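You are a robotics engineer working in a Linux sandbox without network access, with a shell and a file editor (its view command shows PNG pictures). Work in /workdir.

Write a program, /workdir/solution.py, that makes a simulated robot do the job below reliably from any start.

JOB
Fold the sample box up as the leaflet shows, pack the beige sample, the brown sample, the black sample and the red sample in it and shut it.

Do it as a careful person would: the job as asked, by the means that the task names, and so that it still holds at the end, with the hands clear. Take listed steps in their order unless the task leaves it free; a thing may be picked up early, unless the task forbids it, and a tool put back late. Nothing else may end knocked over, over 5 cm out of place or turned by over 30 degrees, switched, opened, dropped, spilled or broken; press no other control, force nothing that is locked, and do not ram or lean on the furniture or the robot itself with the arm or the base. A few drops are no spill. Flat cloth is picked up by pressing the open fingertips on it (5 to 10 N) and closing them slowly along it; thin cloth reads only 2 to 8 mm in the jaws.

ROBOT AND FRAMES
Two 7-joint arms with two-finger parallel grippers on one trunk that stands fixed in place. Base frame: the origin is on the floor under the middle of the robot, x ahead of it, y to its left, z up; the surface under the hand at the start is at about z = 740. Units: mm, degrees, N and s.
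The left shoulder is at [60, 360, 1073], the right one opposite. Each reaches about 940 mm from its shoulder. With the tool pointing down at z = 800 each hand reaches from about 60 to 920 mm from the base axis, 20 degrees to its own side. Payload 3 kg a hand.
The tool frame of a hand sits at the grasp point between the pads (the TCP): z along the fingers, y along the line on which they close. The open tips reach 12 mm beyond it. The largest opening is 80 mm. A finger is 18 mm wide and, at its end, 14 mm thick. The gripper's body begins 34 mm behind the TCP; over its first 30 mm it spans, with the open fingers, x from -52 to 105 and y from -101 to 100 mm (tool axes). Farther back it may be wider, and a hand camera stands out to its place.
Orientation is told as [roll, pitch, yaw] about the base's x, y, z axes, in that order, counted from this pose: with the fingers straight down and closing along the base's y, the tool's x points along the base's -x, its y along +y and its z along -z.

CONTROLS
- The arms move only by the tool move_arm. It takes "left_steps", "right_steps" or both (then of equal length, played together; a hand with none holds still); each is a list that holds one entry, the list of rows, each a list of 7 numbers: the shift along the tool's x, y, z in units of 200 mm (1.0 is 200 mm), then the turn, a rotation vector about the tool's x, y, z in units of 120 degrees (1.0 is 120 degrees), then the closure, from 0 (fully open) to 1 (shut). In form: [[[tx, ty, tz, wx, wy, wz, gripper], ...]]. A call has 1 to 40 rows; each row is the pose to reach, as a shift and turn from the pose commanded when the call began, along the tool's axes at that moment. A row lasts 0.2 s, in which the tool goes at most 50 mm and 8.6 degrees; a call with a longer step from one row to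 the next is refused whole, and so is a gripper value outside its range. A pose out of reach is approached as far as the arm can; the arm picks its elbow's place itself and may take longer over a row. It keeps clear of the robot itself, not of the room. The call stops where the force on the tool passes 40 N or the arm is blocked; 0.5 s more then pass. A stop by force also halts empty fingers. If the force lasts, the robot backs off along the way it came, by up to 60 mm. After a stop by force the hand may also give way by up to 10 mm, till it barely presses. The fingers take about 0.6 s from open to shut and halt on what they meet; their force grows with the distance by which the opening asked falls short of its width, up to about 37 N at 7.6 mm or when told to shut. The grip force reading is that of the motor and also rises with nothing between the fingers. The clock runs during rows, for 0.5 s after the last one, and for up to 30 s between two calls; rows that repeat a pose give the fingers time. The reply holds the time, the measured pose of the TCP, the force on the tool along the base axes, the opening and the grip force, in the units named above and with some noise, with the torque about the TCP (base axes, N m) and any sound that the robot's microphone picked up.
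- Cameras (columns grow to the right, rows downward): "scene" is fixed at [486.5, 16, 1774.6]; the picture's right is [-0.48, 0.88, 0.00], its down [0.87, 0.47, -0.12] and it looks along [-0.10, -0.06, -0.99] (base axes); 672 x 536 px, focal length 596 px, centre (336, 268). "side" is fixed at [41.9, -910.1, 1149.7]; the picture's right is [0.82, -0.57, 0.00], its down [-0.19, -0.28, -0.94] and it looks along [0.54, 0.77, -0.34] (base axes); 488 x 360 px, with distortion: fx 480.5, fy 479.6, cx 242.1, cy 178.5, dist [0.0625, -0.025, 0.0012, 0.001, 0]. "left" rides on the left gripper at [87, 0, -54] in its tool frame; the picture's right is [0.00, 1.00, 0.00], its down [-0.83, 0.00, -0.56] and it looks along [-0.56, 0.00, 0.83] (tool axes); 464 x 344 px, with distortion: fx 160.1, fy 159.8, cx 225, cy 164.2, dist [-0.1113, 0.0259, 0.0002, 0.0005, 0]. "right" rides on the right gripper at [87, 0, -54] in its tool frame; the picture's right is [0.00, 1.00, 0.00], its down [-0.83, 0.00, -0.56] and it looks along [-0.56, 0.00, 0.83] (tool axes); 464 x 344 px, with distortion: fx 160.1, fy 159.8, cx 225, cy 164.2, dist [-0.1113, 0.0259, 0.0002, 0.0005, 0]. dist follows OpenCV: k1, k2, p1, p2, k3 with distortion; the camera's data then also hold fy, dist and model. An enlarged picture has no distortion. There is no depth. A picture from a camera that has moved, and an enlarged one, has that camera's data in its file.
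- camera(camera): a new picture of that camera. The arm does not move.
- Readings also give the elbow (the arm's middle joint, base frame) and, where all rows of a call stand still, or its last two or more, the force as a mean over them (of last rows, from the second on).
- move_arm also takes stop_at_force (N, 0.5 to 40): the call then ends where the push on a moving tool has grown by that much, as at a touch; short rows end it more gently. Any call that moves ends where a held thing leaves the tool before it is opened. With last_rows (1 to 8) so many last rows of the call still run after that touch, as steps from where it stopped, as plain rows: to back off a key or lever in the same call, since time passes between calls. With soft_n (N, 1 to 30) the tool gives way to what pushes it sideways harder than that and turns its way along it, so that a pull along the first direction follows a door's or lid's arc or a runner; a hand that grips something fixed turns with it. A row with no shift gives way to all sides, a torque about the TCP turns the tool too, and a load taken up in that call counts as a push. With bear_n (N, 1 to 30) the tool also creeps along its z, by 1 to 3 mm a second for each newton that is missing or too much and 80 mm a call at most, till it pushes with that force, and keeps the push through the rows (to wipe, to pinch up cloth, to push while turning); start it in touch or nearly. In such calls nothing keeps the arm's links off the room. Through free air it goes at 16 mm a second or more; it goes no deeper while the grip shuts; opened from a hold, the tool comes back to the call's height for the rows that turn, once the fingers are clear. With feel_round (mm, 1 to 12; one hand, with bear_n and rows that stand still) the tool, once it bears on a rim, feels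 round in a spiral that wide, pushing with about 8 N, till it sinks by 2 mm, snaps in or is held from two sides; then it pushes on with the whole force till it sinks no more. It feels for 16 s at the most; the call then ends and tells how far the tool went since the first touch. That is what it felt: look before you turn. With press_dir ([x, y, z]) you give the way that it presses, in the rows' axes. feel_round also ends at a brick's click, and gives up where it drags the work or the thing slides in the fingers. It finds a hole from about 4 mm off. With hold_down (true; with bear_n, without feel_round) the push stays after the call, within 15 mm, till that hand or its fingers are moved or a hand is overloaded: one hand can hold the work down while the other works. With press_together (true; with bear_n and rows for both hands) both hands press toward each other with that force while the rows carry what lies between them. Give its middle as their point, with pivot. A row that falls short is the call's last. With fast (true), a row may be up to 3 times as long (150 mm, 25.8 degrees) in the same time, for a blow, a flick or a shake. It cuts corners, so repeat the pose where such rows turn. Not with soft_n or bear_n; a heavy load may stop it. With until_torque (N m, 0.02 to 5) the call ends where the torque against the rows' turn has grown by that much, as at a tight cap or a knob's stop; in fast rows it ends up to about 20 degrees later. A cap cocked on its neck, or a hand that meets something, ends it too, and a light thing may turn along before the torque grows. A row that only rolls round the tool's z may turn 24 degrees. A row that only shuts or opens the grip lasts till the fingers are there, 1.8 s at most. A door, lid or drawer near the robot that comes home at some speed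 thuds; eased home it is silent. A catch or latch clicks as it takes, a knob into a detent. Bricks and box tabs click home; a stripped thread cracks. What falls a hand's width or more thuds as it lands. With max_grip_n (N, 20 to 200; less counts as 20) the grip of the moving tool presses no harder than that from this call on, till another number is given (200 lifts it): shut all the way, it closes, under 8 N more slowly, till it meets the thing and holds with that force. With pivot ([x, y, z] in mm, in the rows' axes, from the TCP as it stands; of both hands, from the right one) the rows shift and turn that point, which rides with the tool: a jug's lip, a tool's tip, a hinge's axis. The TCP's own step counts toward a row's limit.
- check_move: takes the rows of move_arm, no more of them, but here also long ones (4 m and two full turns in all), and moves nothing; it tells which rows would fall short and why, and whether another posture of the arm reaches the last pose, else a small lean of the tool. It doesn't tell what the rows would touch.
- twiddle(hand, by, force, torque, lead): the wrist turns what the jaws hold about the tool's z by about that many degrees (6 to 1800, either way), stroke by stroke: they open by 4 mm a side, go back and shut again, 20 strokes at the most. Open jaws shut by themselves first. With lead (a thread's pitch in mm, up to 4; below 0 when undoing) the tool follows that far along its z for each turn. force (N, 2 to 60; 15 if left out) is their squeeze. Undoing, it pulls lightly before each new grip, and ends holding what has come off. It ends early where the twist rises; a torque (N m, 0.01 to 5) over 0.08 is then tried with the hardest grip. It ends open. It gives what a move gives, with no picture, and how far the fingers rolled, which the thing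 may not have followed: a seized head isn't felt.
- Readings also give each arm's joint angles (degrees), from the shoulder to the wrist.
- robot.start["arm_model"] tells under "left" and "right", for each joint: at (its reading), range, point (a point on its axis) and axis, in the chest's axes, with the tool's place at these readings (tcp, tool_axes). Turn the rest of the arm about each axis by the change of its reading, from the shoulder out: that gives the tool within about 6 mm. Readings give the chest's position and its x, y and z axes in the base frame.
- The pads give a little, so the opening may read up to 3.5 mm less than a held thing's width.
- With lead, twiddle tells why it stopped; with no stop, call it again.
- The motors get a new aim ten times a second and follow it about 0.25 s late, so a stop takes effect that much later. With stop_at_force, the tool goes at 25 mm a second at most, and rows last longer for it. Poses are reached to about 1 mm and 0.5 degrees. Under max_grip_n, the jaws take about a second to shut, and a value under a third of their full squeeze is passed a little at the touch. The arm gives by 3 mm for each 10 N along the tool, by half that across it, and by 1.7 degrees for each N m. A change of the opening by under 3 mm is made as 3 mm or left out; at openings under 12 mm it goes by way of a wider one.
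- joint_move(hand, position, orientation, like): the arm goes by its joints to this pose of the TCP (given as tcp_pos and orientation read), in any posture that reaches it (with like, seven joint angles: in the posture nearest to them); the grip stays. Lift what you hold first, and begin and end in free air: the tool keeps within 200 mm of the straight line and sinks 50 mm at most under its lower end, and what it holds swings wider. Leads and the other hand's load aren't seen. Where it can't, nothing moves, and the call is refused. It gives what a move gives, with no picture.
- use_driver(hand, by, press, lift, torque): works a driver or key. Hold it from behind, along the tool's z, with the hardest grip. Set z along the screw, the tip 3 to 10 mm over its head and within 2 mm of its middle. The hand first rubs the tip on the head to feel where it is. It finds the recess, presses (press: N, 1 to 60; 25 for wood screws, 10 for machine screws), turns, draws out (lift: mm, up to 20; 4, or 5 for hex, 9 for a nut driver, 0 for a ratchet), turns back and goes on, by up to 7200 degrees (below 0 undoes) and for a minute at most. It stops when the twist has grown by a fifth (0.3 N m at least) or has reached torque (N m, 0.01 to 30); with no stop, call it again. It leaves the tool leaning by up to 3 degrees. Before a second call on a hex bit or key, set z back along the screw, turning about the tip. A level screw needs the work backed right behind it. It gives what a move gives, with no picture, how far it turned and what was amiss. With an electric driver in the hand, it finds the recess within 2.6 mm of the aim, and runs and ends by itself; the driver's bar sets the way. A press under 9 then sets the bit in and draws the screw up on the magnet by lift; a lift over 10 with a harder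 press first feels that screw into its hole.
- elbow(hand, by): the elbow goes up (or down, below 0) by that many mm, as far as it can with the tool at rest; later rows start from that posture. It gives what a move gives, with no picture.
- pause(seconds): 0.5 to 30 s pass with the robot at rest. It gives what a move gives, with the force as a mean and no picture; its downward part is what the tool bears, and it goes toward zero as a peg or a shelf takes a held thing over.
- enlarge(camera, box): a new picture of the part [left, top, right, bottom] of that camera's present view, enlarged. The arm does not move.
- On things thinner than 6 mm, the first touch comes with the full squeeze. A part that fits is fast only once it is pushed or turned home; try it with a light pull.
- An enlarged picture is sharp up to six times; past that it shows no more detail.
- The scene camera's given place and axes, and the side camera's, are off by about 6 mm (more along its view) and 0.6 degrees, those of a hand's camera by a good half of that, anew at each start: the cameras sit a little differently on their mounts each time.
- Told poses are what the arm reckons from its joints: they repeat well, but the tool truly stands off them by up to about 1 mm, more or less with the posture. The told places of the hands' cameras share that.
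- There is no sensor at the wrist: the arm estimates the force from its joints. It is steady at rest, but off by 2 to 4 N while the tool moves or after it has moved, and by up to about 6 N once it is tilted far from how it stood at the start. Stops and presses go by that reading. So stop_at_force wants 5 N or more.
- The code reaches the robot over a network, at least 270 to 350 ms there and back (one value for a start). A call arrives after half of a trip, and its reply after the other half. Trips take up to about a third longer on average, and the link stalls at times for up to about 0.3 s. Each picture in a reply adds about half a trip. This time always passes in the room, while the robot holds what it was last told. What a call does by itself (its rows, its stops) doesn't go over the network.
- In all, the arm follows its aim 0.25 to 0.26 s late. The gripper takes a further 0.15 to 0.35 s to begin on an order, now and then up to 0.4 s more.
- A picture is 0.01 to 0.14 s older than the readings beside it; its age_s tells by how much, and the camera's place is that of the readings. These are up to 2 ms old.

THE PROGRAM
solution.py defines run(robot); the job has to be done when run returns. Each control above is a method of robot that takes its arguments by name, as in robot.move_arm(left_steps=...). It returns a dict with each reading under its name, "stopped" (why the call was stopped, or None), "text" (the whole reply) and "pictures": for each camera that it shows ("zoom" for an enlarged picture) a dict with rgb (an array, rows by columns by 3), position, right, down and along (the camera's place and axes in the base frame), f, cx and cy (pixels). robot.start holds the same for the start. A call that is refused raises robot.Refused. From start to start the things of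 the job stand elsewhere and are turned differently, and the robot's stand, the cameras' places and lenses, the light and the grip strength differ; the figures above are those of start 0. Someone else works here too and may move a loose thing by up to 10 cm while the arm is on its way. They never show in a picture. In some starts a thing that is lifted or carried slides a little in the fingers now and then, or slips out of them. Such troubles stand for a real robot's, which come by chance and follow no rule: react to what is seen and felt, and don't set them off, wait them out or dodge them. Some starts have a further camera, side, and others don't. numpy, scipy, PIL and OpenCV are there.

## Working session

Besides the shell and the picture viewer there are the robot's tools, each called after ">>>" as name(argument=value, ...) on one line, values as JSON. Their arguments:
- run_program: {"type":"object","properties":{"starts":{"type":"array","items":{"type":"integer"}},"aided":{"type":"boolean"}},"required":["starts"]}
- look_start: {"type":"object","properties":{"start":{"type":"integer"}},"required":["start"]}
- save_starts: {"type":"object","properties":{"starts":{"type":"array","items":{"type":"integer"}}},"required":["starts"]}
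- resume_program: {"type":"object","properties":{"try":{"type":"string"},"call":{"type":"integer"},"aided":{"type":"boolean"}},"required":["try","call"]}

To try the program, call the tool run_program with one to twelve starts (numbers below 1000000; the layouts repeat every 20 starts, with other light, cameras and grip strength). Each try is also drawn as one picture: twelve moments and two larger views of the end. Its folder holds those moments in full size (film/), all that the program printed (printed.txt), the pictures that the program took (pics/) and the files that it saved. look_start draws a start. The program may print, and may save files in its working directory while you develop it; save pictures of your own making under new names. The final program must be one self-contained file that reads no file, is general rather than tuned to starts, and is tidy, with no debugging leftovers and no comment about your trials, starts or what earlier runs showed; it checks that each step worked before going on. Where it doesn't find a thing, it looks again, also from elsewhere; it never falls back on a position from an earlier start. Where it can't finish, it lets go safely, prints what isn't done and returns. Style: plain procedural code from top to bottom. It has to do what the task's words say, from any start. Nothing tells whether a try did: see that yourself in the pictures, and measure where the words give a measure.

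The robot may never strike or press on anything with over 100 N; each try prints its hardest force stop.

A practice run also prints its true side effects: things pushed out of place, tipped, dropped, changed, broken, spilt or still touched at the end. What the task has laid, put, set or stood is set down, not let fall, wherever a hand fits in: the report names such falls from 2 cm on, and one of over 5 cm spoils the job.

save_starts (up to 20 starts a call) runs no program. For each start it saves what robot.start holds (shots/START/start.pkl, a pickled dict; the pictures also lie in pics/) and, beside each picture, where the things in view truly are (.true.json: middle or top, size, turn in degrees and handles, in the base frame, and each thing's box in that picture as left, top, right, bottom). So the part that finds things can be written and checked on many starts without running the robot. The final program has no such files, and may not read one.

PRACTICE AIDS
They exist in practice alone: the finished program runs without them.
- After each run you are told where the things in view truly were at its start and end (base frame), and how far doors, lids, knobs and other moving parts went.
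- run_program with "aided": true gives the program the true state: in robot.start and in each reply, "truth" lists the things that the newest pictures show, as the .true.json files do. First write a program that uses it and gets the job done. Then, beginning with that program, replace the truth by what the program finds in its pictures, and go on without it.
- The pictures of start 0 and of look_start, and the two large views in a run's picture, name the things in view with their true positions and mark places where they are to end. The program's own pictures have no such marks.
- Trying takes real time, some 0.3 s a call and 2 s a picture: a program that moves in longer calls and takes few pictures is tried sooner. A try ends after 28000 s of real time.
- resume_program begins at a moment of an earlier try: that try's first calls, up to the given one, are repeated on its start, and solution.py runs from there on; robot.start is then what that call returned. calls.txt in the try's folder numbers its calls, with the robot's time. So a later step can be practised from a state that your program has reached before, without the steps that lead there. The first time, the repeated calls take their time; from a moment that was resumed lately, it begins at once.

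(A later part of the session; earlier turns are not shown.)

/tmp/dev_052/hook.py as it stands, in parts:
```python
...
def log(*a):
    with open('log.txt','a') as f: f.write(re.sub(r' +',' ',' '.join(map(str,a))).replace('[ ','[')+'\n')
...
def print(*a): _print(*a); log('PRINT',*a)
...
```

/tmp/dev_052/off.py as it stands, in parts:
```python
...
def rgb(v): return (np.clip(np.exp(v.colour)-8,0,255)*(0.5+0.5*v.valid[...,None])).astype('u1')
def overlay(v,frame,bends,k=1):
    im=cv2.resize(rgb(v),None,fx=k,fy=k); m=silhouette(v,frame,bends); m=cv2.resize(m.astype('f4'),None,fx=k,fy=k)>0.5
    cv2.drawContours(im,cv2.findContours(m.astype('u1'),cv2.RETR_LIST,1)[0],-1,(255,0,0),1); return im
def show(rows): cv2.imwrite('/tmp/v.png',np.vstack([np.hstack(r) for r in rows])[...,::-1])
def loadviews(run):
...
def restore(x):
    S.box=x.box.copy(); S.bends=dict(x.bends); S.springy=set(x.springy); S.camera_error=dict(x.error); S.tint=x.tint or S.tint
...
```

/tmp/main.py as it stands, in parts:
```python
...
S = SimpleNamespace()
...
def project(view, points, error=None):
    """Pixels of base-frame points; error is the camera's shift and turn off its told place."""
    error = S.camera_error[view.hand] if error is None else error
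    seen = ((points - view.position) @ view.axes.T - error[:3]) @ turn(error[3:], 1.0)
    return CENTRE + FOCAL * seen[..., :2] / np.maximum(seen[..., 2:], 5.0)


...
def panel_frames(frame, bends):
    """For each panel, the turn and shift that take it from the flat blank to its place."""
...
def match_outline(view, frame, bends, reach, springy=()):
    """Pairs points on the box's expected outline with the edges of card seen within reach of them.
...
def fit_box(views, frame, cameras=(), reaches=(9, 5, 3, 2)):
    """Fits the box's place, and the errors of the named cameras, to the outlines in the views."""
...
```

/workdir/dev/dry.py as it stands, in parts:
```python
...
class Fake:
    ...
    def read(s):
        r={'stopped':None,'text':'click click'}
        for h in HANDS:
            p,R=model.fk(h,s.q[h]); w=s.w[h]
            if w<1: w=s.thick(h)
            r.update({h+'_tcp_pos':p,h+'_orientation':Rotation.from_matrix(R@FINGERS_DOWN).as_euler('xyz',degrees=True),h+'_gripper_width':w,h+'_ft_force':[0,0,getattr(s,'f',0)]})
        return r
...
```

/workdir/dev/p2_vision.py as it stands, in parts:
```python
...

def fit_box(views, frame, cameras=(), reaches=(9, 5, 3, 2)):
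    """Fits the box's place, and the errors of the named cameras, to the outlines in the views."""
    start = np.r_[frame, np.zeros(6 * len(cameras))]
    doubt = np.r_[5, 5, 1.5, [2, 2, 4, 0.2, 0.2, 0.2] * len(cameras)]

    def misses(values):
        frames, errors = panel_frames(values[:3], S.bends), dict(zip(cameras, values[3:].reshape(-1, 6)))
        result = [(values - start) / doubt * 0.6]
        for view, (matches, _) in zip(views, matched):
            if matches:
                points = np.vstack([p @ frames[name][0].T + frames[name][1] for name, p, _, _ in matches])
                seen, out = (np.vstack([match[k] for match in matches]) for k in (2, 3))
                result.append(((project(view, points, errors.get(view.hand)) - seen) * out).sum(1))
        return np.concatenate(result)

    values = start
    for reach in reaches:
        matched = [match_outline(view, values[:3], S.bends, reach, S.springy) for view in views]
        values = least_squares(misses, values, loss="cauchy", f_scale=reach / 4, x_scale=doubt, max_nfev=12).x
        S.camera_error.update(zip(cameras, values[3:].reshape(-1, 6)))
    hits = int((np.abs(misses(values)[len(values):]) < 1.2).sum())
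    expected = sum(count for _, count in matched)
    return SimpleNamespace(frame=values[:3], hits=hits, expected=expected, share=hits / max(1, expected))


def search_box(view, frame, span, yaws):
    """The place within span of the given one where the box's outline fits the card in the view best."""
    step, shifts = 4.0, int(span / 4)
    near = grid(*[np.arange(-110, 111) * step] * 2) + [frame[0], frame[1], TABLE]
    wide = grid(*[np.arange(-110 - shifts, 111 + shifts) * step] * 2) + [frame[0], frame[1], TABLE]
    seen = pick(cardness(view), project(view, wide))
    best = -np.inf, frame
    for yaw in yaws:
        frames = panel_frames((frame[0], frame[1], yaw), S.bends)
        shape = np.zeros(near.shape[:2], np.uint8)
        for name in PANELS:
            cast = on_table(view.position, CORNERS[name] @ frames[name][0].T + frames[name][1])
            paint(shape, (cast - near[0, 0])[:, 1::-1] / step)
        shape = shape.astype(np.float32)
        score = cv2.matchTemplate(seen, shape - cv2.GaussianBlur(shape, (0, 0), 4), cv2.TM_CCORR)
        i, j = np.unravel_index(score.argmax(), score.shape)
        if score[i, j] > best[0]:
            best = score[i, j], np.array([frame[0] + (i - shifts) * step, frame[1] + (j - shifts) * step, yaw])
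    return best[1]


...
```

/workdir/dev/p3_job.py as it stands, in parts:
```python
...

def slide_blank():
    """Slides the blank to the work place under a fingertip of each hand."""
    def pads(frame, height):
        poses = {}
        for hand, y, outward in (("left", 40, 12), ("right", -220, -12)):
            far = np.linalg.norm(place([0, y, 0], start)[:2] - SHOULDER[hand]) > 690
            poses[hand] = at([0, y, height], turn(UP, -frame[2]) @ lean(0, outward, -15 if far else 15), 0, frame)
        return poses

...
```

```bash
cd /workdir && grep -vE "^\[[0-9]+\] (withdraw|run:[0-9]+ [0-9]|wing:[0-9]+ [0-9])[^o]*$" runs/055_start19/log.txt | sed -E 's/it found no way there; nothing moved/noway/; s/box\[[^]]*\]//; s/F\[[^]]*\]//' | grep -v withdraw | cut -c1-220
```

```text
[1] run:1462 joint 3.6 L[-29.6 270.2 130. ]  w80.0 q[-81 42 87 148 -61 50 54] |  
[2] run:1462 5.4 L[-29.6 270. 129.9]  w0.0 |  
--- 365 0
[3] run:1467 joint 9.9 R[0. -100. 129.7]  w80.0 q[-58 56 92 154 -83 61 -84] |  
[4] run:1467 11.8 R[-0.1 -99.9 129.6]  w0.0 |  
REFUSED joint_move jm noway
REFUSED joint_move jm noway
[6] jm:1449 joint 18.6 R[20. -268.4 130. ]  w0.0 q[-106 40 96 166 -49 31 -52] |  
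R [-106. 40. 96. 166. -49. 31. -52.] [84. -573. 1320.]
[7] run:1479 20.4 R[20.2 -266.9 4.3]  w0.0 |  
R [-50. 33. 36. 157. -72. 3. -35.] [244. -505. 1301.]
[8] wing:1456 joint 23.4 L[0.4 -110.2 149.9]  w0.0 q[-17 51 76 125 -62 51 5] |  
[9] wing:1456 joint 25.3 L[-140.6 -216. 99.7]  w0.0 q[12 52 64 117 -64 46 23] |  
[10] wing:1457 28.0 L[-117.9 -215.2 100.5]  w0.0 |  
L [11. 52. 63. 116. -64. 46. 20.] [312. 235. 1240.]
--- 365 1
[14] run:1467 joint 37.8 R[0.2 -99.9 129.7]  w0.0 q[-58 56 92 154 -83 62 -84] |  
[16] run:1473 joint 43.9 R[90.3 -268.3 130. ]  w0.0 q[-91 56 86 152 -62 45 -43] |  
[17] run:1473 46.1 R[19.5 -267.5 129.9]  w0.0 |  
R [-106. 43. 95. 166. -52. 33. -50.] [83. -583. 1310.]
[18] run:1479 48.2 R[19.8 -267.2 4.3]  w0.0 |  
R [-48. 32. 34. 158. -67. 1. -40.] [246. -495. 1305.]
[19] wing:1456 joint 51.2 L[-0.3 -110.3 149.6]  w0.0 q[-16 46 74 125 -58 48 3] |  
[20] wing:1456 joint 53.2 L[-140.4 -216.3 100.1]  w0.0 q[13 50 62 117 -63 45 22] |  
[21] wing:1457 56.0 L[-118. -215.9 100. ]  w0.0 |  
L [12. 50. 62. 116. -62. 45. 19.] [306. 232. 1245.]
--- 365 2
[25] run:1467 joint 66.5 R[-0.5 -99.9 130.1]  w0.0 q[-59 56 92 154 -83 61 -83] |  
[27] run:1475 74.9 R[20.8 -268.2 131. ]  w0.0 |  
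R [-106. 42. 96. 166. -52. 33. -50.] [83. -581. 1312.]
[28] run:1479 76.9 R[20.9 -268.5 4.8]  w0.0 |  
R [-55. 36. 40. 156. -76. 6. -34.] [237. -523. 1294.]
[29] wing:1456 joint 80.7 L[0.6 -109.6 150.1]  w0.0 q[-16 47 74 125 -58 48 3] |  
[30] wing:1456 joint 82.8 L[-140.4 -216.1 99.8]  w0.0 q[13 50 62 117 -63 45 22] |  
[31] wing:1457 85.6 L[-117.4 -216.1 100.3]  w0.0 |  
L [12. 50. 62. 116. -62. 44. 19.] [306. 232. 1246.]
--- 365 3
[35] run:1467 joint 96.1 R[0.3 -100. 129.6]  w0.0 q[-58 56 92 154 -83 62 -83] |  
[37] run:1477 joint 103.8 R[19.8 -268.7 70.1]  w0.0 q[-96 64 75 161 -84 46 -34] |  
R [-96. 64. 75. 161. -84. 46. -34.] [110. -659. 1194.]
[38] run:1479 105.3 R[19.5 -267.4 3.9]  w0.0 |  
R [-86. 67. 61. 155. -97. 41. -29.] [150. -661. 1161.]
[39] wing:1456 joint 109.1 L[-0.2 -110.3 149.9]  w0.0 q[-16 47 74 125 -58 48 3] |  
[40] wing:1456 joint 111.1 L[-140.5 -215.8 99.9]  w0.0 q[14 50 62 118 -62 44 22] |  
[41] wing:1457 114.0 L[-118.8 -215.4 100.1]  w0.0 |  
L [13. 50. 61. 116. -62. 44. 19.] [304. 231. 1248.]
--- 395 0
[45] run:1467 joint 125.3 R[-0.1 -100. 130.6]  w0.0 q[-60 59 91 151 -84 64 -87] |  
[47] jm:1449 joint 131.4 R[19.5 -267.9 130.6]  w0.0 q[-100 67 88 158 -71 54 -40] |  
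R [-100. 67. 88. 158. -71. 54. -40.] [88. -662. 1194.]
[48] run:1479 133.1 R[20.2 -267.3 3.1]  w0.0 |  
R [-87. 70. 62. 151. -93. 44. -34.] [151. -666. 1144.]
[49] wing:1456 joint 137.0 L[-0.6 -109.7 149.3]  w0.0 q[-13 48 71 120 -57 50 0] |  
[50] wing:1456 joint 138.7 L[-140.9 -216.1 99.9]  w0.0 q[8 63 71 112 -74 56 22] |  
[51] wing:1457 141.5 L[-117.2 -215.4 100.1]  w0.0 |  
L [7. 63. 70. 110. -72. 56. 19.] [343. 247. 1190.]
--- 395 1
[55] run:1467 joint 151.4 R[-0.5 -99.8 129.6]  w0.0 q[-60 57 91 151 -84 62 -88] |  
[57] run:1473 joint 158.8 R[90.3 -268. 129.8]  w0.0 q[-88 56 84 147 -60 46 -46] |  
[58] run:1473 160.5 R[19.3 -267.8 130.3]  w0.0 |  
R [-100. 54. 89. 159. -62. 44. -45.] [94. -629. 1256.]
[59] run:1479 162.3 R[18.8 -268. 4. ]  w0.0 |  
R [-78. 57. 58. 151. -87. 31. -34.] [187. -628. 1210.]
[60] wing:1456 joint 165.4 L[1. -111.1 150. ]  w0.0 q[-15 55 75 119 -63 54 3] |  
[61] wing:1456 joint 167.9 L[-140.4 -215.4 100.4]  w0.0 q[8 63 70 112 -73 56 22] |  
[62] wing:1457 170.8 L[-117.4 -215.9 100. ]  w0.0 |  
L [7. 63. 70. 110. -73. 56. 19.] [343. 246. 1190.]
--- 395 2
[66] run:1467 joint 181.1 R[-0.2 -100.1 129.7]  w0.0 q[-60 59 91 151 -85 64 -88] |  
[68] run:1475 189.1 R[20.1 -268.8 129.5]  w0.0 |  
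R [-100. 63. 88. 158. -69. 51. -41.] [90. -653. 1213.]
[69] run:1479 190.8 R[19.5 -268.5 3.4]  w0.0 |  
R [-84. 66. 61. 151. -92. 40. -33.] [162. -656. 1167.]
[70] wing:1456 joint 194.6 L[0.2 -110.1 149.8]  w0.0 q[-15 54 75 119 -63 54 3] |  
[71] wing:1456 joint 196.4 L[-140.4 -215.8 99.4]  w0.0 q[8 63 70 112 -73 56 22] |  
[72] wing:1457 199.1 L[-117.5 -215.5 101. ]  w0.0 |  
L [7. 64. 70. 110. -73. 56. 20.] [344. 247. 1189.]
--- 395 3
[76] run:1467 joint 209.1 R[-0.4 -99.6 130.2]  w0.0 q[-60 53 90 151 -81 58 -88] |  
[78] run:1477 joint 215.2 R[20.4 -267.7 69.5]  w0.0 q[-92 59 74 156 -77 42 -38] |  
R [-92. 59. 74. 156. -77. 42. -38.] [131. -645. 1216.]
[79] run:1479 216.7 R[19.6 -268.1 4.4]  w0.0 |  
R [-83. 62. 60. 151. -91. 37. -33.] [170. -647. 1182.]
[80] wing:1456 joint 220.6 L[-0.2 -110. 150. ]  w0.0 q[-15 55 75 119 -63 55 3] |  
[81] wing:1456 joint 222.3 L[-141.3 -216.2 99.7]  w0.0 q[8 63 71 112 -73 56 22] |  
[82] wing:1457 225.0 L[-116.4 -215. 100.4]  w0.0 |  
L [7. 63. 70. 111. -73. 56. 20.] [344. 248. 1189.]
```

```bash
cd /workdir && grep -c "out of reach" runs/05[0-3]_*/log.txt; grep -h "out of reach" runs/05[0-2]_*/log.txt | cut -c1-250 | head; awk '/==== stage 6/,/==== stage 7/' runs/053_start4/log.txt | grep -E "LOC|PRINT|SEE" | cut -c1-150
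```

```text
runs/050_start0/log.txt:0
runs/050_start3/log.txt:0
runs/051_start1/log.txt:0
runs/051_start4/log.txt:0
runs/051_start6/log.txt:0
runs/051_start7/log.txt:0
runs/052_start1/log.txt:0
runs/052_start12/log.txt:0
runs/052_start13/log.txt:0
runs/052_start19/log.txt:0
runs/052_start2/log.txt:0
runs/052_start4/log.txt:0
runs/052_start5/log.txt:6
runs/052_start7/log.txt:0
runs/053_start1/log.txt:0
runs/053_start13/log.txt:0
runs/053_start2/log.txt:0
runs/053_start4/log.txt:0
runs/053_start5/log.txt:30
runs/053_start7/log.txt:0
[123] fold_ear:995 246.2 R[-71.5 -144.5 113.7] F[2 -2 0] w46.4 lF[1 1 27] | box[-0.3 2.1 0.2] right hand out of reach, approached as far as the arm can: row 3 (row 3: the arm would meet the robot's body; short by 36.0 mm and 2.0 degrees)
[124] fold_ear:997 248.4 R[-73.1 -135. 69.8] F[-1 -2 1] w46.4 lF[1 2 27] | box[-0.2 2.1 0.2] right hand out of reach, approached as far as the arm can: row 7 (row 7: joint 4 at its end (1 is at the shoulder); short by 10.0 mm and 0.0 degrees)
[140] fold_ear:995 277.4 R[-77. -138.3 109.5] F[0 -2 -1] w46.4 lF[-3 1 29] | box[-0.1 2.2 0.2] right hand out of reach, approached as far as the arm can: row 3 (row 3: the arm would meet the robot's body; short by 28.0 mm and 2.0 degrees)
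[141] fold_ear:997 279.4 R[-75.1 -132.1 69.5] F[0 -1 0] w46.4 lF[-1 -2 28] | box[-0.1 2.2 0.2] right hand out of reach, approached as far as the arm can: row 6 (row 6: joint 4 at its end (1 is at the shoulder); short by 4.0 mm and 0.0 degrees)
[157] fold_ear:995 310.0 R[-75.4 -139.1 109.6] F[1 -1 0] w46.4 lF[-2 3 27] | box[-0.2 2. 0.4] right hand out of reach, approached as far as the arm can: row 3 (row 3: the arm would meet the robot's body; short by 29.0 mm and 2.0 degrees)
[158] fold_ear:997 312.1 R[-75.6 -132.7 68.8] F[-1 -2 2] w46.4 lF[-2 2 26] | box[-0.2 2. 0.4] right hand out of reach, approached as far as the arm can: row 6 (row 6: joint 4 at its end (1 is at the shoulder); short by 3.0 mm and 0.0 degrees)
[315] SEE beige[451 342 118] e[2.1 0.9 0.5] black[527 258 22] e[2. 0.5 0.5]
[317] SEE beige[452 342 118] e[3. 1.4 0.5]
[322] LOC l [528.6 -18.8 0.7] err [2.2 1.6 -0.3] hits 78 0.93
[331] SEE brown[763 166 38] e[1. -1. 1.5]
[333] SEE brown[762 167 38] e[0.4 -0.2 1.5]
[338] LOC l [526. -18.2 0.9] err [-0.4 2.2 -0.1] hits 69 0.78
[347] SEE black[526 257 22] e[1.1 0.1 0.5] red[642 280 45] e[2.5 -0.8 0. ]
[349] SEE black[525 257 20] e[0.1 -0.2 -2. ]
[354] LOC l [513. -18.7 1. ] err [-13.4 1.7 -0. ] hits 52 0.81
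PRINT pack the black sample: the sample finds no room in the box
[381] SEE black[530 280 20] e[1. 0. -1.] red[641 281 45] e[2. -0.3 0. ]
[383] SEE black[529 279 20] e[0.4 -1.3 -1. ]
[388] LOC l [513. -18.3 1. ] err [-13.4 2.1 -0. ] hits 50 0.77
PRINT pack the black sample: the sample finds no room in the box
[414] SEE black[529 280 20] e[1.1 0.7 0. ] red[641 281 45] e[2. -0.3 0. ]
[416] SEE black[528 278 18] e[0.4 -0.6 -2.5]
[421] LOC l [513. -18.5 1. ] err [-13.4 2.1 0. ] hits 48 0.76
[440] SEE red[640 280 45] e[1.3 -1. 0. ]
[442] SEE red[640 280 45] e[1.3 -1. 0. ]
[447] LOC l [513. -18.5 1. ] err [-13.4 2.1 0. ] hits 0 0.00 hits 22 0.26
PRINT pack the red sample: the box was not seen clearly
[462] SEE red[640 280 45] e[1. -1. 0.]
[464] SEE red[641 279 45] e[1.7 -1.7 0. ]
[469] LOC l [527.7 -19.7 0.9] err [1.3 0.9 -0.2] hits 24 0.44 hits 23 0.27
PRINT pack the red sample: the box was not seen clearly
[484] SEE red[639 281 45] e[1.3 -0.3 0. ]
[486] SEE red[640 280 45] e[2. -1. 0.]
[491] LOC l [527.5 -20. 0.9] err [1.1 0.6 -0.1] hits 24 0.44 hits 23 0.27
PRINT pack the red sample: the box was not seen clearly
[506] SEE red[640 280 45] e[1. -1. 1.]
[508] SEE red[640 280 45] e[1. -1. 1.]
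[513] LOC l [528.8 -19.7 -0. ] err [2.4 0.9 -1.1] hits 26 0.47 hits 23 0.28
```

```bash
cd /workdir && cat > /tmp/v1.py <<'EOF'
exec(open('/workdir/dev/off.py').read())
V=loadviews('053_start4')
S.to_edge=pickle.load(open('/workdir/runs/053_start4/state6.pkl','rb'))['to_edge']
X=[x for x in V if x.by=='set_in_slot']
print([(x.n,x.box,x.true) for x in X])
rows=[]
for x in X[:4]:
    restore(x); rows.append(overlay(x.view,x.true,S.bends,1.4))
show([rows[:2],rows[2:4]])
EOF
python3 /tmp/v1.py
```

```text
[]Traceback (most recent call last):
  File "/tmp/v1.py", line 9, in <module>
    show([rows[:2],rows[2:4]])
    ~~~~^^^^^^^^^^^^^^^^^^^^^^
  File "<string>", line 26, in show
    return _nx.concatenate(arrs, 1, dtype=dtype, casting=casting)
           ~~~~~~~~~~~~~~~^^^^^^^^^^^^^^^^^^^^^^^^^^^^^^^^^^^^^^^
ValueError: need at least one array to concatenate
```

View /tmp/v.png

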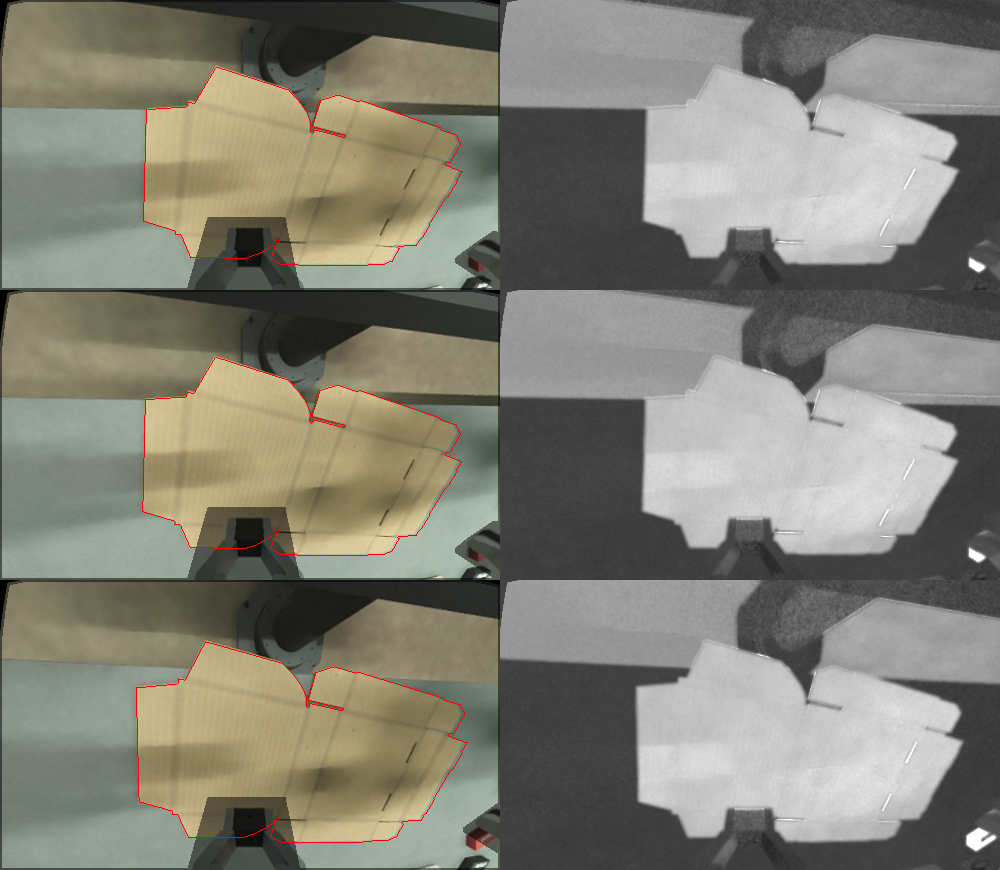

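```bash
cd /workdir && cat > /tmp/v1.py <<'EOF'
exec(open('/workdir/dev/off.py').read())
V=loadviews('053_start4')
S.to_edge=pickle.load(open('/workdir/runs/053_start4/state6.pkl','rb'))['to_edge']
X=[x for x in V if x.n in (322,338,354,447)]
print([(x.n,x.box,x.true) for x in X])
rows=[]
for x in X[:4]:
    restore(x); rows.append(overlay(x.view,x.true,S.bends,1.4))
show([rows[:2],rows[2:4]])
EOF
python3 /tmp/v1.py
```

```text
[(322, array([526.13, -20.1 ,   1.11]), array([526.4 , -20.4 ,   1.02])), (338, array([528.64, -18.75,   0.73]), array([526.4 , -20.4 ,   1.02])), (354, array([525.96, -18.24,   0.89]), array([526.4 , -20.4 ,   1.02])), (447, array([513.03, -18.54,   1.04]), array([526.4 , -20.6 ,   1.02]))]
```

View /tmp/v.png

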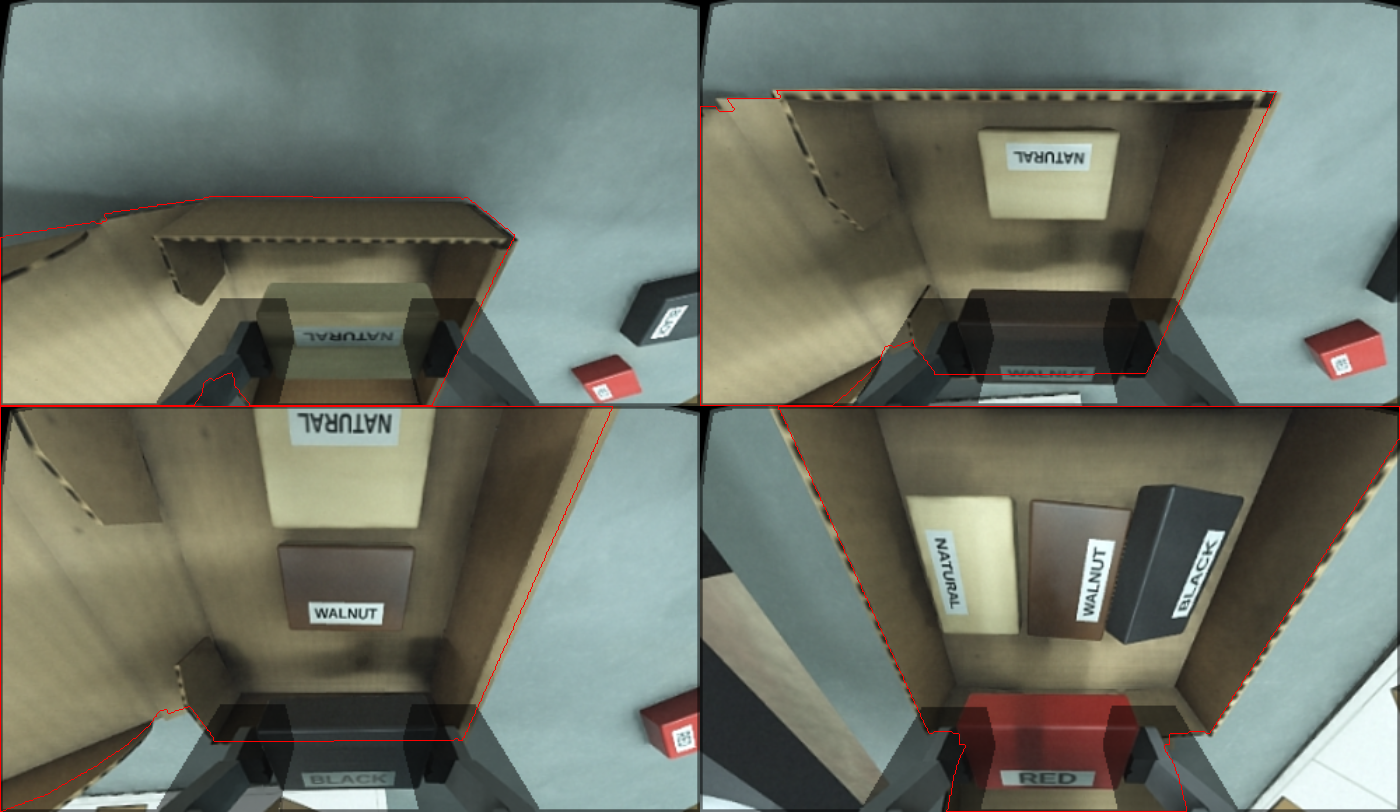

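```bash
cd /workdir && for s in 7 2 13; do grep -E "slide_blank|LOC|PRINT" runs/053_start$s/log.txt | awk '/slide_blank/{f=1} f' | head -22 | sed -E 's/w0.0//g; s/slide_blank/sb/' | cut -c1-200 | grep -v hold_down; echo; done; grep -h "passed its limit" runs/053_*/log.txt | awk '{print $2}' | sort | uniq -c
```

```text
[64] sb:882 121.7 L[207.5 511.3 109.7] F[0 -2 0] w80.0 R[124.7 -233.3 200.1] F[-1 0 0]  | box[1.8 0.1 0. ] 
[65] sb:884 joint 124.0 R[0.4 -220.2 109.9] F[-1 -1 0]  q[-109 64 89 157 -60 69 36] | box[1.7 0.2 0. ] 
[66] sb:884 joint 126.8 L[0.8 40.7 109.7] F[-2 0 0] w80.0 q[-16 60 69 115 -48 51 74] | box[1.7 0.2 0. ] 
[67] sb:884 129.3 L[-0. 39.7 109.9] F[-2 -1 -1]  | box[1.7 0.2 0. ] 
[68] LOC r [407.5 -144.9 -12.1] err [-2.9 0.1 0.3] hits 141 0.57 hits 139 0.57
[69] sb:891 132.3 L[-0.8 39.4 14.3] F[-3 -1 0]  R[-0.8 -219.3 14.3] F[1 -1 1]  | box[2.9 -0.1 -0.3] 
[70] sb:892 133.8 L[-0.5 39.7 7. ] F[-3 2 9]  R[-0.6 -219.5 6.6] F[-1 -1 9]  | box[2.9 -0.1 -0.3] 
[71] sb:895 135.6 L[-0.9 62.7 8.4] F[-3 -1 5]  R[10.6 -191.1 8. ] F[-1 5 7] w9.0 | box[9.4 19.5 1.6] | 5 (right hand): passed its limit at 40 N 
[72] sb:898 137.2 L[-1.2 38.3 108.5] F[-2 1 0]  R[1.6 -217.1 108.2] F[0 0 1]  | box[3.1 -3.9 -0.7] 
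[73] LOC r [413.6 -121.5 -9.8] err [-3.1 3.9 0.7] hits 111 0.44 hits 115 0.46
PRINT slide the blank to its place: the box was not seen clearly
[80] sb:882 150.9 L[-18.9 398.3 299.7] F[0 -1 1]  R[104.8 -278.6 131. ] F[0 -1 0]  | box[2.1 -0.2 -0.1] 
[81] sb:884 joint 152.5 R[-0.6 -220. 109.8] F[0 -2 1]  q[-104 54 89 157 -53 60 34] | box[1.9 -0.2 -0. ] 
[82] sb:884 joint 156.1 L[0.2 39.8 109.6] F[-2 -2 0]  q[-20 59 70 118 -48 51 72] | box[1.8 -0.2 -0. ] 
[83] LOC r [417.2 -125.4 -10.7] err [0.6 -0.1 -0.2] hits 120 0.48 hits 120 0.48
[84] sb:891 158.4 L[0.1 40.5 14.3] F[-1 -2 0]  R[0.5 -219.6 14.6] F[-1 0 -1]  | 
[85] sb:892 159.8 L[0.2 40.8 6.9] F[-2 0 8]  R[0.4 -220. 6.4] F[-2 -1 10]  | 
[86] sb:895 162.7 L[-3.5 100.3 7.8] F[-1 0 4]  R[27.2 -151.3 7.3] F[0 -2 5]  | box[12.9 50.5 4.8] | 11 (right hand): passed its limit at 40 N 
[87] sb:898 164.3 L[-0.8 39.4 108.2] F[-2 -2 -1]  R[2.9 -215.1 110. ] F[-1 0 0]  | box[-0.1 -9.8 -1.3] 
[88] LOC r [430.8 -75.3 -6.2] err [0.7 -0.3 -0.3] hits 168 0.59 hits 168 0.59
[89] sb:891 166.6 L[-0.4 40. 14.1] F[-2 0 1]  R[-0.3 -220.8 14.2] F[0 1 2]  | 
[90] sb:892 168.1 L[-0.1 40.4 7.1] F[-4 2 7]  R[-0.4 -221.1 6.6] F[-4 -3 10] w0.4 | 

[78] sb:882 142.1 L[231.6 408.3 110.2] F[0 0 1] w65.0 R[-60.2 -165.9 199.8] F[0 0 -1]  | 
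[79] sb:884 joint 144.1 R[0.2 -220.4 110. ] F[0 1 -1]  q[-82 51 72 123 -43 67 15] | 
[80] sb:884 joint 147.3 L[-0.4 39.3 109.5] F[0 2 0] w65.0 q[9 55 49 93 -66 41 89] | 
[81] sb:884 149.2 L[0. 39.7 109.8] F[-1 2 0]  | 
[82] LOC r [542.4 -235.3 -0.8] err [0.2 -0.7 0.2] hits 215 0.97
[83] sb:891 151.4 L[0.8 40.6 14.9] F[-1 0 1]  R[-0.5 -220. 13.9] F[-1 -1 0]  | 
[84] sb:892 152.9 L[-0.1 40.5 6.9] F[-2 3 8]  R[-0.6 -220.2 6.4] F[-2 0 9]  | 
[85] sb:895 158.1 L[15.2 250.3 6. ] F[-2 -9 16]  R[18.4 -4.8 7.1] F[-1 -3 5]  | box[19.2 189.9 0.7] 
[86] sb:898 159.8 L[1.6 38.5 102. ] F[-1 0 1]  R[0.6 -221. 108.8] F[0 0 -1]  | box[1. -22.5 0. ] 
[87] LOC r [561.5 -43.4 -0. ] err [0.5 -0.8 -0. ] hits 234 0.95
[88] sb:891 162.2 L[0.9 39.9 14.3] F[-1 0 2]  R[-0.4 -220.4 14.5] F[-1 -1 0]  | 
[89] sb:892 163.6 L[0.6 39.6 6.8] F[-3 1 9]  R[0.3 -219.5 6.7] F[-3 -1 9]  | 
[90] sb:895 165.3 L[-0.9 59.8 5.6] F[0 -4 16]  R[-0. -198.7 6.9] F[0 -8 7]  | box[-0.6 17.5 0. ] 
[91] sb:898 167.0 L[-0.4 38.4 104.5] F[0 1 0]  R[0.3 -220.6 107.5] F[0 0 -2]  | box[0.1 -4.7 -0. ] 
[92] LOC r [560.5 -25.4 0.1] err [0.4 -0.8 0.1] hits 234 0.94
[97] LOC l [561.7 -23.7 0.3] err [1.6 0.9 0.3] hits 138 0.78
[103] LOC r [561.2 -26.3 0.2] err [1.1 -1.1 0.2] hits 190 0.99
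[115] LOC r [559.3 -26.5 -0.7] err [1.1 -1. 0.2] hits 136 1.00
[116] LOC r [559.5 -26.6 -0.8] err [1.4 -1. 0.1] hits 134 1.00
[128] LOC r [563.5 -25.6 0.6] err [0.3 -1. 0.2] hits 118 0.99
[129] LOC r [563.4 -25.5 0.7] err [0.2 -1. 0.2] hits 119 1.00
[137] LOC r [563.2 -25.6 0.6] err [0.4 -1.1 0.1] hits 130 1.00

[76] sb:882 143.6 L[269.6 505.8 109.6] F[2 2 3] w64.4 R[-58. -142.1 200.1] F[1 0 -1]  | 
[77] sb:884 joint 145.6 R[0.1 -219.9 109.8] F[0 -1 0]  q[-82 51 71 121 -43 68 13] | 
[78] sb:884 joint 150.0 L[0.2 40.2 109.7] F[1 -1 3] w64.4 q[3 67 64 91 -82 54 93] | 
[79] sb:884 151.9 L[0.1 40.2 109.7] F[0 0 4]  | 
[80] LOC r [531. -255.8 2.3] err [-0.4 -2.1 -0.2] hits 253 0.91
[81] sb:891 154.2 L[-0.4 39.4 14.4] F[0 1 1]  R[0.4 -219.8 14. ] F[-1 0 0]  | box[0.4 2.1 0.2] 
[82] sb:892 155.7 L[-0.3 39.3 6.9] F[-1 3 8]  R[0.1 -220.4 7.3] F[-4 0 9]  | box[0.4 2.1 0.2] 
[83] sb:895 160.3 L[-58.9 213.3 7.5] F[-1 1 8]  R[-67.1 -38.1 9.2] F[0 0 -1]  | box[-58.3 153.2 0.5] | 19 (left hand): passed its limit at 40 N 
[84] sb:898 162.0 L[0.1 37.1 108.3] F[1 1 1]  R[-0.7 -215.3 110.2] F[0 -1 -1]  | box[9. -21.1 2.2] 
[85] LOC r [471.9 -105. 2.5] err [-0.8 -2.4 -0.2] hits 277 0.97
[86] sb:891 164.4 L[0.2 39.3 14.1] F[1 1 2]  R[0.7 -219.9 14.2] F[0 0 -1]  | box[0.7 2.4 0.3] 
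[87] sb:892 165.9 L[0.4 39.5 6.8] F[1 3 9]  R[0.7 -220.3 7.1] F[-3 1 8]  | box[0.7 2.4 0.3] 
[88] sb:895 168.8 L[-21.4 113.1 7.7] F[1 0 6]  R[-32.3 -143.5 9.5] F[0 1 0]  | box[-21.9 59.4 -0.3] | 11 (right hand): passed its limit at 40 N 
[89] sb:898 170.5 L[1.6 36.2 108.8] F[1 1 2]  R[1.8 -221.6 110. ] F[0 -1 -1]  | box[6.8 -16.9 2. ] 
[90] LOC r [449.8 -47.7 1.9] err [-0.2 -2.3 -0.3] hits 259 0.92
[91] sb:891 172.8 L[-0.2 39.8 14.3] F[2 1 2]  R[0.3 -219.5 14.3] F[0 0 0]  | box[0.3 2.3 0.3] 
[92] sb:892 174.3 L[-0. 40.2 6.7] F[0 2 10]  R[0.4 -220.3 6.9] F[-2 -1 10]  | box[0.3 2.3 0.3] 
[93] sb:895 176.3 L[-7.1 65.1 5.7] F[4 -2 16]  R[-14.5 -193.9 7.4] F[1 -4 6] w0.4 | box[-7.4 21.3 -0.9] 
[94] sb:898 178.0 L[-0.2 39. 105.1] F[2 1 1]  R[1.1 -221.2 108.6] F[0 0 -2]  | box[1.9 -5.4 1. ] 
[95] LOC r [441.6 -27.6 0.6] err [-0.3 -2.2 -0.3] hits 242 0.85
[100] LOC l [442.2 -25.3 0.9] err [0.3 0.1 -0.1] hits 191 0.88
[106] LOC r [443.2 -28.1 0.9] err [0.8 -2.6 -0.2] hits 218 0.98

      8 slide_blank:895
      1 touch_table:955
```

```bash
cd /workdir && ls runs/053_start7; grep -rhoE "passed its limit at [0-9]+ N|hardest[^;]*" runs/05[0-3]*/calls.txt runs/05[0-3]*/*.txt 2>/dev/null | sort | uniq -c | head; grep -h "LOC" runs/053_start7/log.txt | awk '{print $1,$3,$(NF-1),$NF}' | tr '\n' ';'; grep work runs/053_start7/log.txt; cat > /tmp/v1.py <<'EOF'
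exec(open('/workdir/dev/off.py').read())
V=loadviews('053_start7')
S.to_edge=pickle.load(open('/workdir/runs/053_start7/state6.pkl','rb'))['to_edge']
X=[x for x in V if x.n in (68,73)]
rows=[]
for x in X:
    restore(x); f=fit_box([x.view],x.true); print(f.frame-x.true,f.hits,f.expected)
    im=cv2.resize(rgb(x.view),None,fx=2,fy=2)
    m,e=match_outline(x.view,f.frame,S.bends,2)
    fr=panel_frames(f.frame,S.bends)
    for n,p,seen,out in m:
        px=project(x.view,p@fr[n][0].T+fr[n][1]); r=((px-seen)*out).sum(1)
        for a,b in zip(seen,r): cv2.circle(im,tuple((a*2).astype(int)),2,(0,255,0) if abs(b)<1.2 else (255,0,0),-1)
    rows.append([im,cv2.resize(np.repeat(np.clip(x.view.warmth*250+100,0,255).astype('u1')[...,None],3,2),None,fx=1,fy=2)])
show(rows)
EOF
python3 /tmp/v1.py
```

```text
calls.txt
film
film.png
joints.txt
log.txt
pics
printed.txt
solution.py
state0.pkl
state1.pkl
state2.pkl
state3.pkl
state4.pkl
state5.pkl
state6.pkl
state7.pkl
views.pkl
     39 passed its limit at 40 N
      2 passed its limit at 44 N
      6 passed its limit at 45 N
      4 passed its limit at 46 N
      4 passed its limit at 47 N
      3 passed its limit at 52 N
      6 passed its limit at 53 N
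[68] r 139 0.57;[73] r 115 0.46;[83] r 120 0.48;[88] r 168 0.59;[93] r 163 0.57;[98] r 156 0.55;[103] l 223 1.00;[109] r 222 0.99;[121] r 174 0.97;[122] r 174 0.97;[135] r 114 0.96;[136] r 114 0.96;[144] r 129 0.99;[145] r 126 0.97;[152] r 138 0.98;[158] r 144 0.85;[165] l 54 0.98;[172] l 65 0.98;[173] l 65 0.98;[180] l 76 0.96;[181] l 76 0.97;[225] r 146 0.95;[231] l 105 0.88;[245] l 70 0.86;[250] l 134 0.83;[256] r 84 1.00;[268] r 43 1.00;[269] r 43 1.00;[281] r 0 0.00;[287] r 83 0.85;[300] l 113 0.86;[311] l 88 0.98;[327] l 77 0.82;[343] l 50 0.77;[359] l 32 0.38;[366] l 124 0.87;[386] l 90 0.98;work [440. -20. 0.] cam [2.39 1.01 -5.47 0.07 0.32 0.41] [3.48 -2.91 -1.67 -0.34 -0.32 -0.41]
[-2.89  0.15  0.35] 141 246
[ 0.57  0.15 -0.21] 115 252
```

View /tmp/v.png

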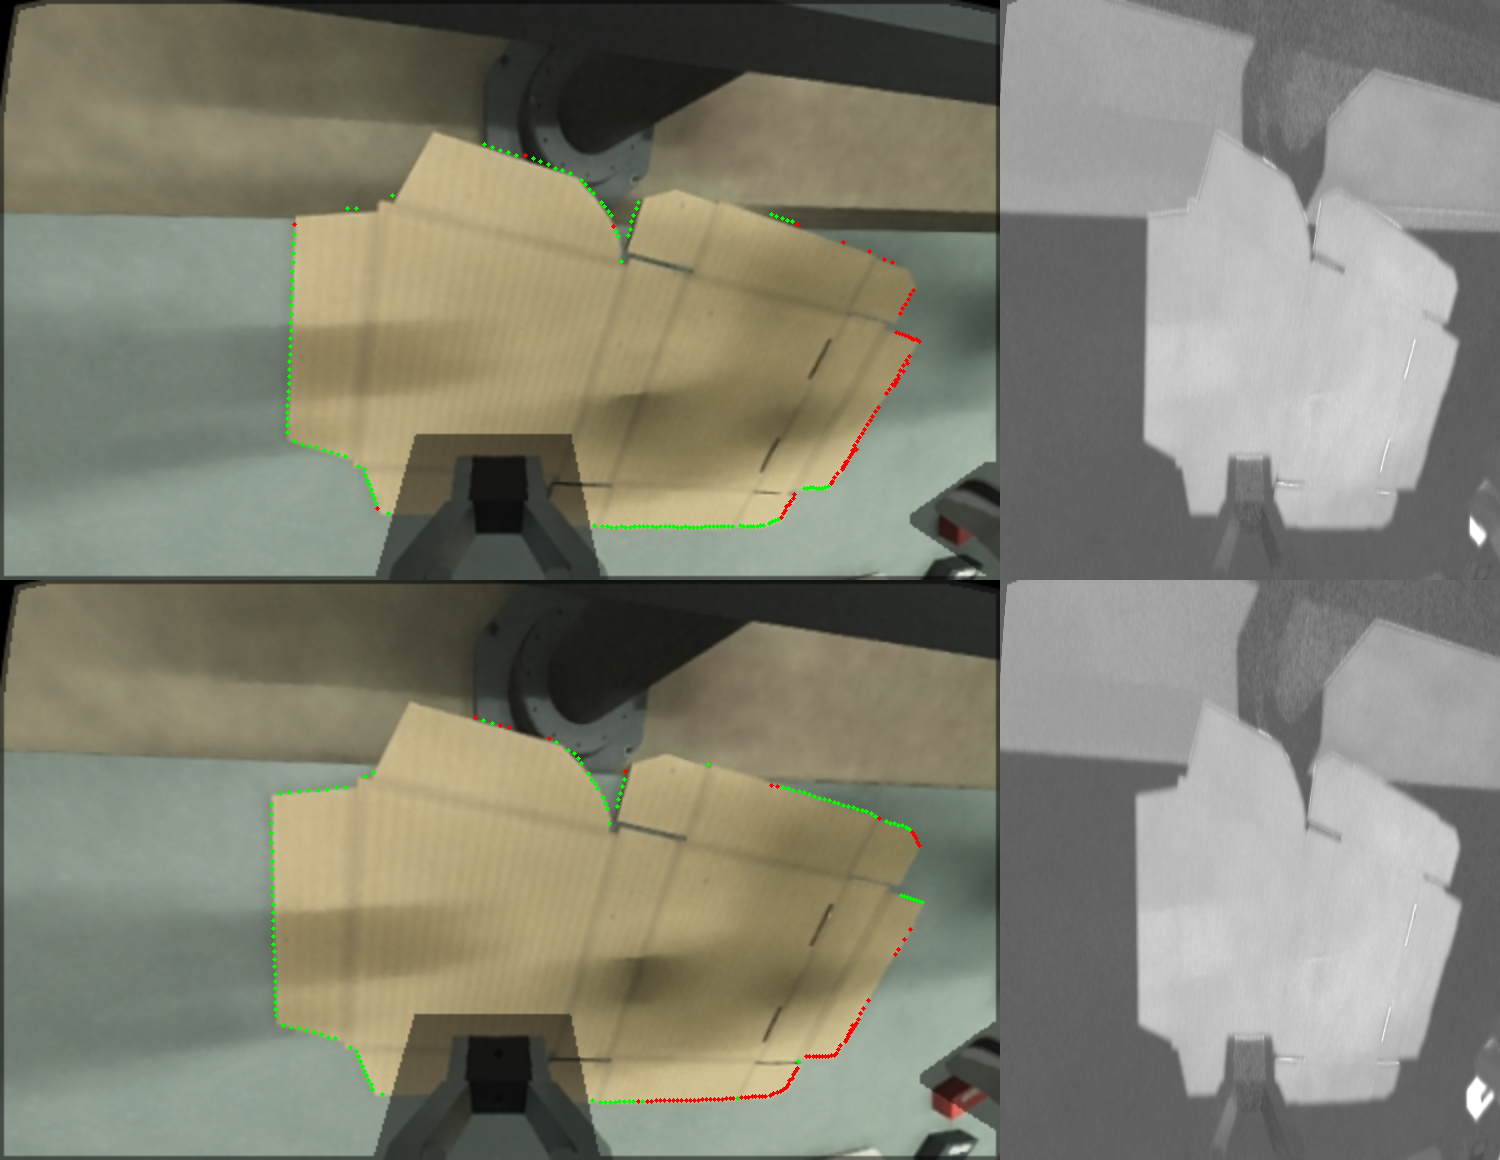

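```bash
cd /workdir && cat > /tmp/v2.py <<'EOF'
import sys,re
src=open('/workdir/dev/off.py').read(); exec(src)
code=open('/workdir/dev/p2_vision.py').read()
f=code[code.index('def fit_box'):code.index('def search_box')]
exec(f.replace('fit_box','fit2').replace('< 1.2','< 1.8').replace('(9, 5, 3, 2)','(9, 5, 3, 2.5)'))
rng=np.random.default_rng(0)
run=sys.argv[1]
V=loadviews(run); L=open(f'/workdir/runs/{run}/log.txt').read(); ns={int(n) for n in re.findall(r'\[(\d+)\] LOC',L)}
S.to_edge=pickle.load(open(f'/workdir/runs/{run}/state1.pkl','rb'))['to_edge']
G=[];B=[]
for x in V:
    if x.n not in ns or x.true is None or x.n>315: continue
    restore(x); a,b=fit_box([x.view],x.true),fit2([x.view],x.true)
    if a.expected<30: continue
    G.append((a.share,b.share,np.linalg.norm((a.frame-x.true)[:2]),np.linalg.norm((b.frame-x.true)[:2])))
    d=rng.normal(size=2); d*=rng.uniform(25,90)/np.linalg.norm(d); w=x.true+[*d,rng.normal()*6]
    a,b=fit_box([x.view],w),fit2([x.view],w)
    if np.linalg.norm((b.frame-x.true)[:2])>6: B.append((a.share,b.share,b.hits))
G,B=np.array(G),np.array(B)
print(run,'good min',np.sort(G[:,0])[:3],np.sort(G[:,1])[:3],'err',G[:,2:].mean(0),G[:,2:].max(0),'bad max',np.sort(B[:,0])[-3:],np.sort(B[:,1])[-3:])
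EOF
for r in 053_start1 053_start2 053_start4 053_start5 053_start7 053_start13 052_start19 052_start12; do python3 /tmp/v2.py $r & done; wait; nproc
```

```text
053_start2 good min [0.76 0.8  0.8 ] [0.8  0.91 0.91] err [1.31 1.27] [2.02 2.  ] bad max [0.12 0.21 0.27] [0.15 0.21 0.27]
052_start12 good min [0.84 0.84 0.93] [0.96 0.97 0.98] err [1.56 1.56] [2.75 2.73] bad max [0.26 0.27 0.31] [0.3  0.31 0.35]
053_start1 good min [0.84 0.87 0.9 ] [0.98 1.   1.  ] err [1.29 1.29] [2.03 1.99] bad max [0.25 0.28 0.33] [0.29 0.33 0.35]
052_start19 good min [0.85 0.89 0.89] [0.92 0.93 0.94] err [1.86 1.85] [4.38 4.36] bad max [0.36 0.36 0.38] [0.36 0.36 0.39]
053_start4 good min [0.79 0.8  0.82] [0.9  0.94 0.96] err [2.38 2.37] [3.5 3.5] bad max [0.31 0.31 0.46] [0.31 0.39 0.52]
053_start13 good min [0.8  0.85 0.86] [0.93 0.95 0.95] err [1.7  1.69] [2.74 2.72] bad max [0.32 0.4  0.48] [0.32 0.4  0.49]
053_start5 good min [0.84 0.85 0.86] [0.92 0.92 0.96] err [1.91 1.92] [3.24 3.19] bad max [0.32 0.33 0.36] [0.32 0.34 0.36]
053_start7 good min [0.46 0.48 0.55] [0.59 0.6  0.65] err [1.09 1.1 ] [3.17 3.15] bad max [0.44 0.48 0.67] [0.44 0.52 0.73]
2
```

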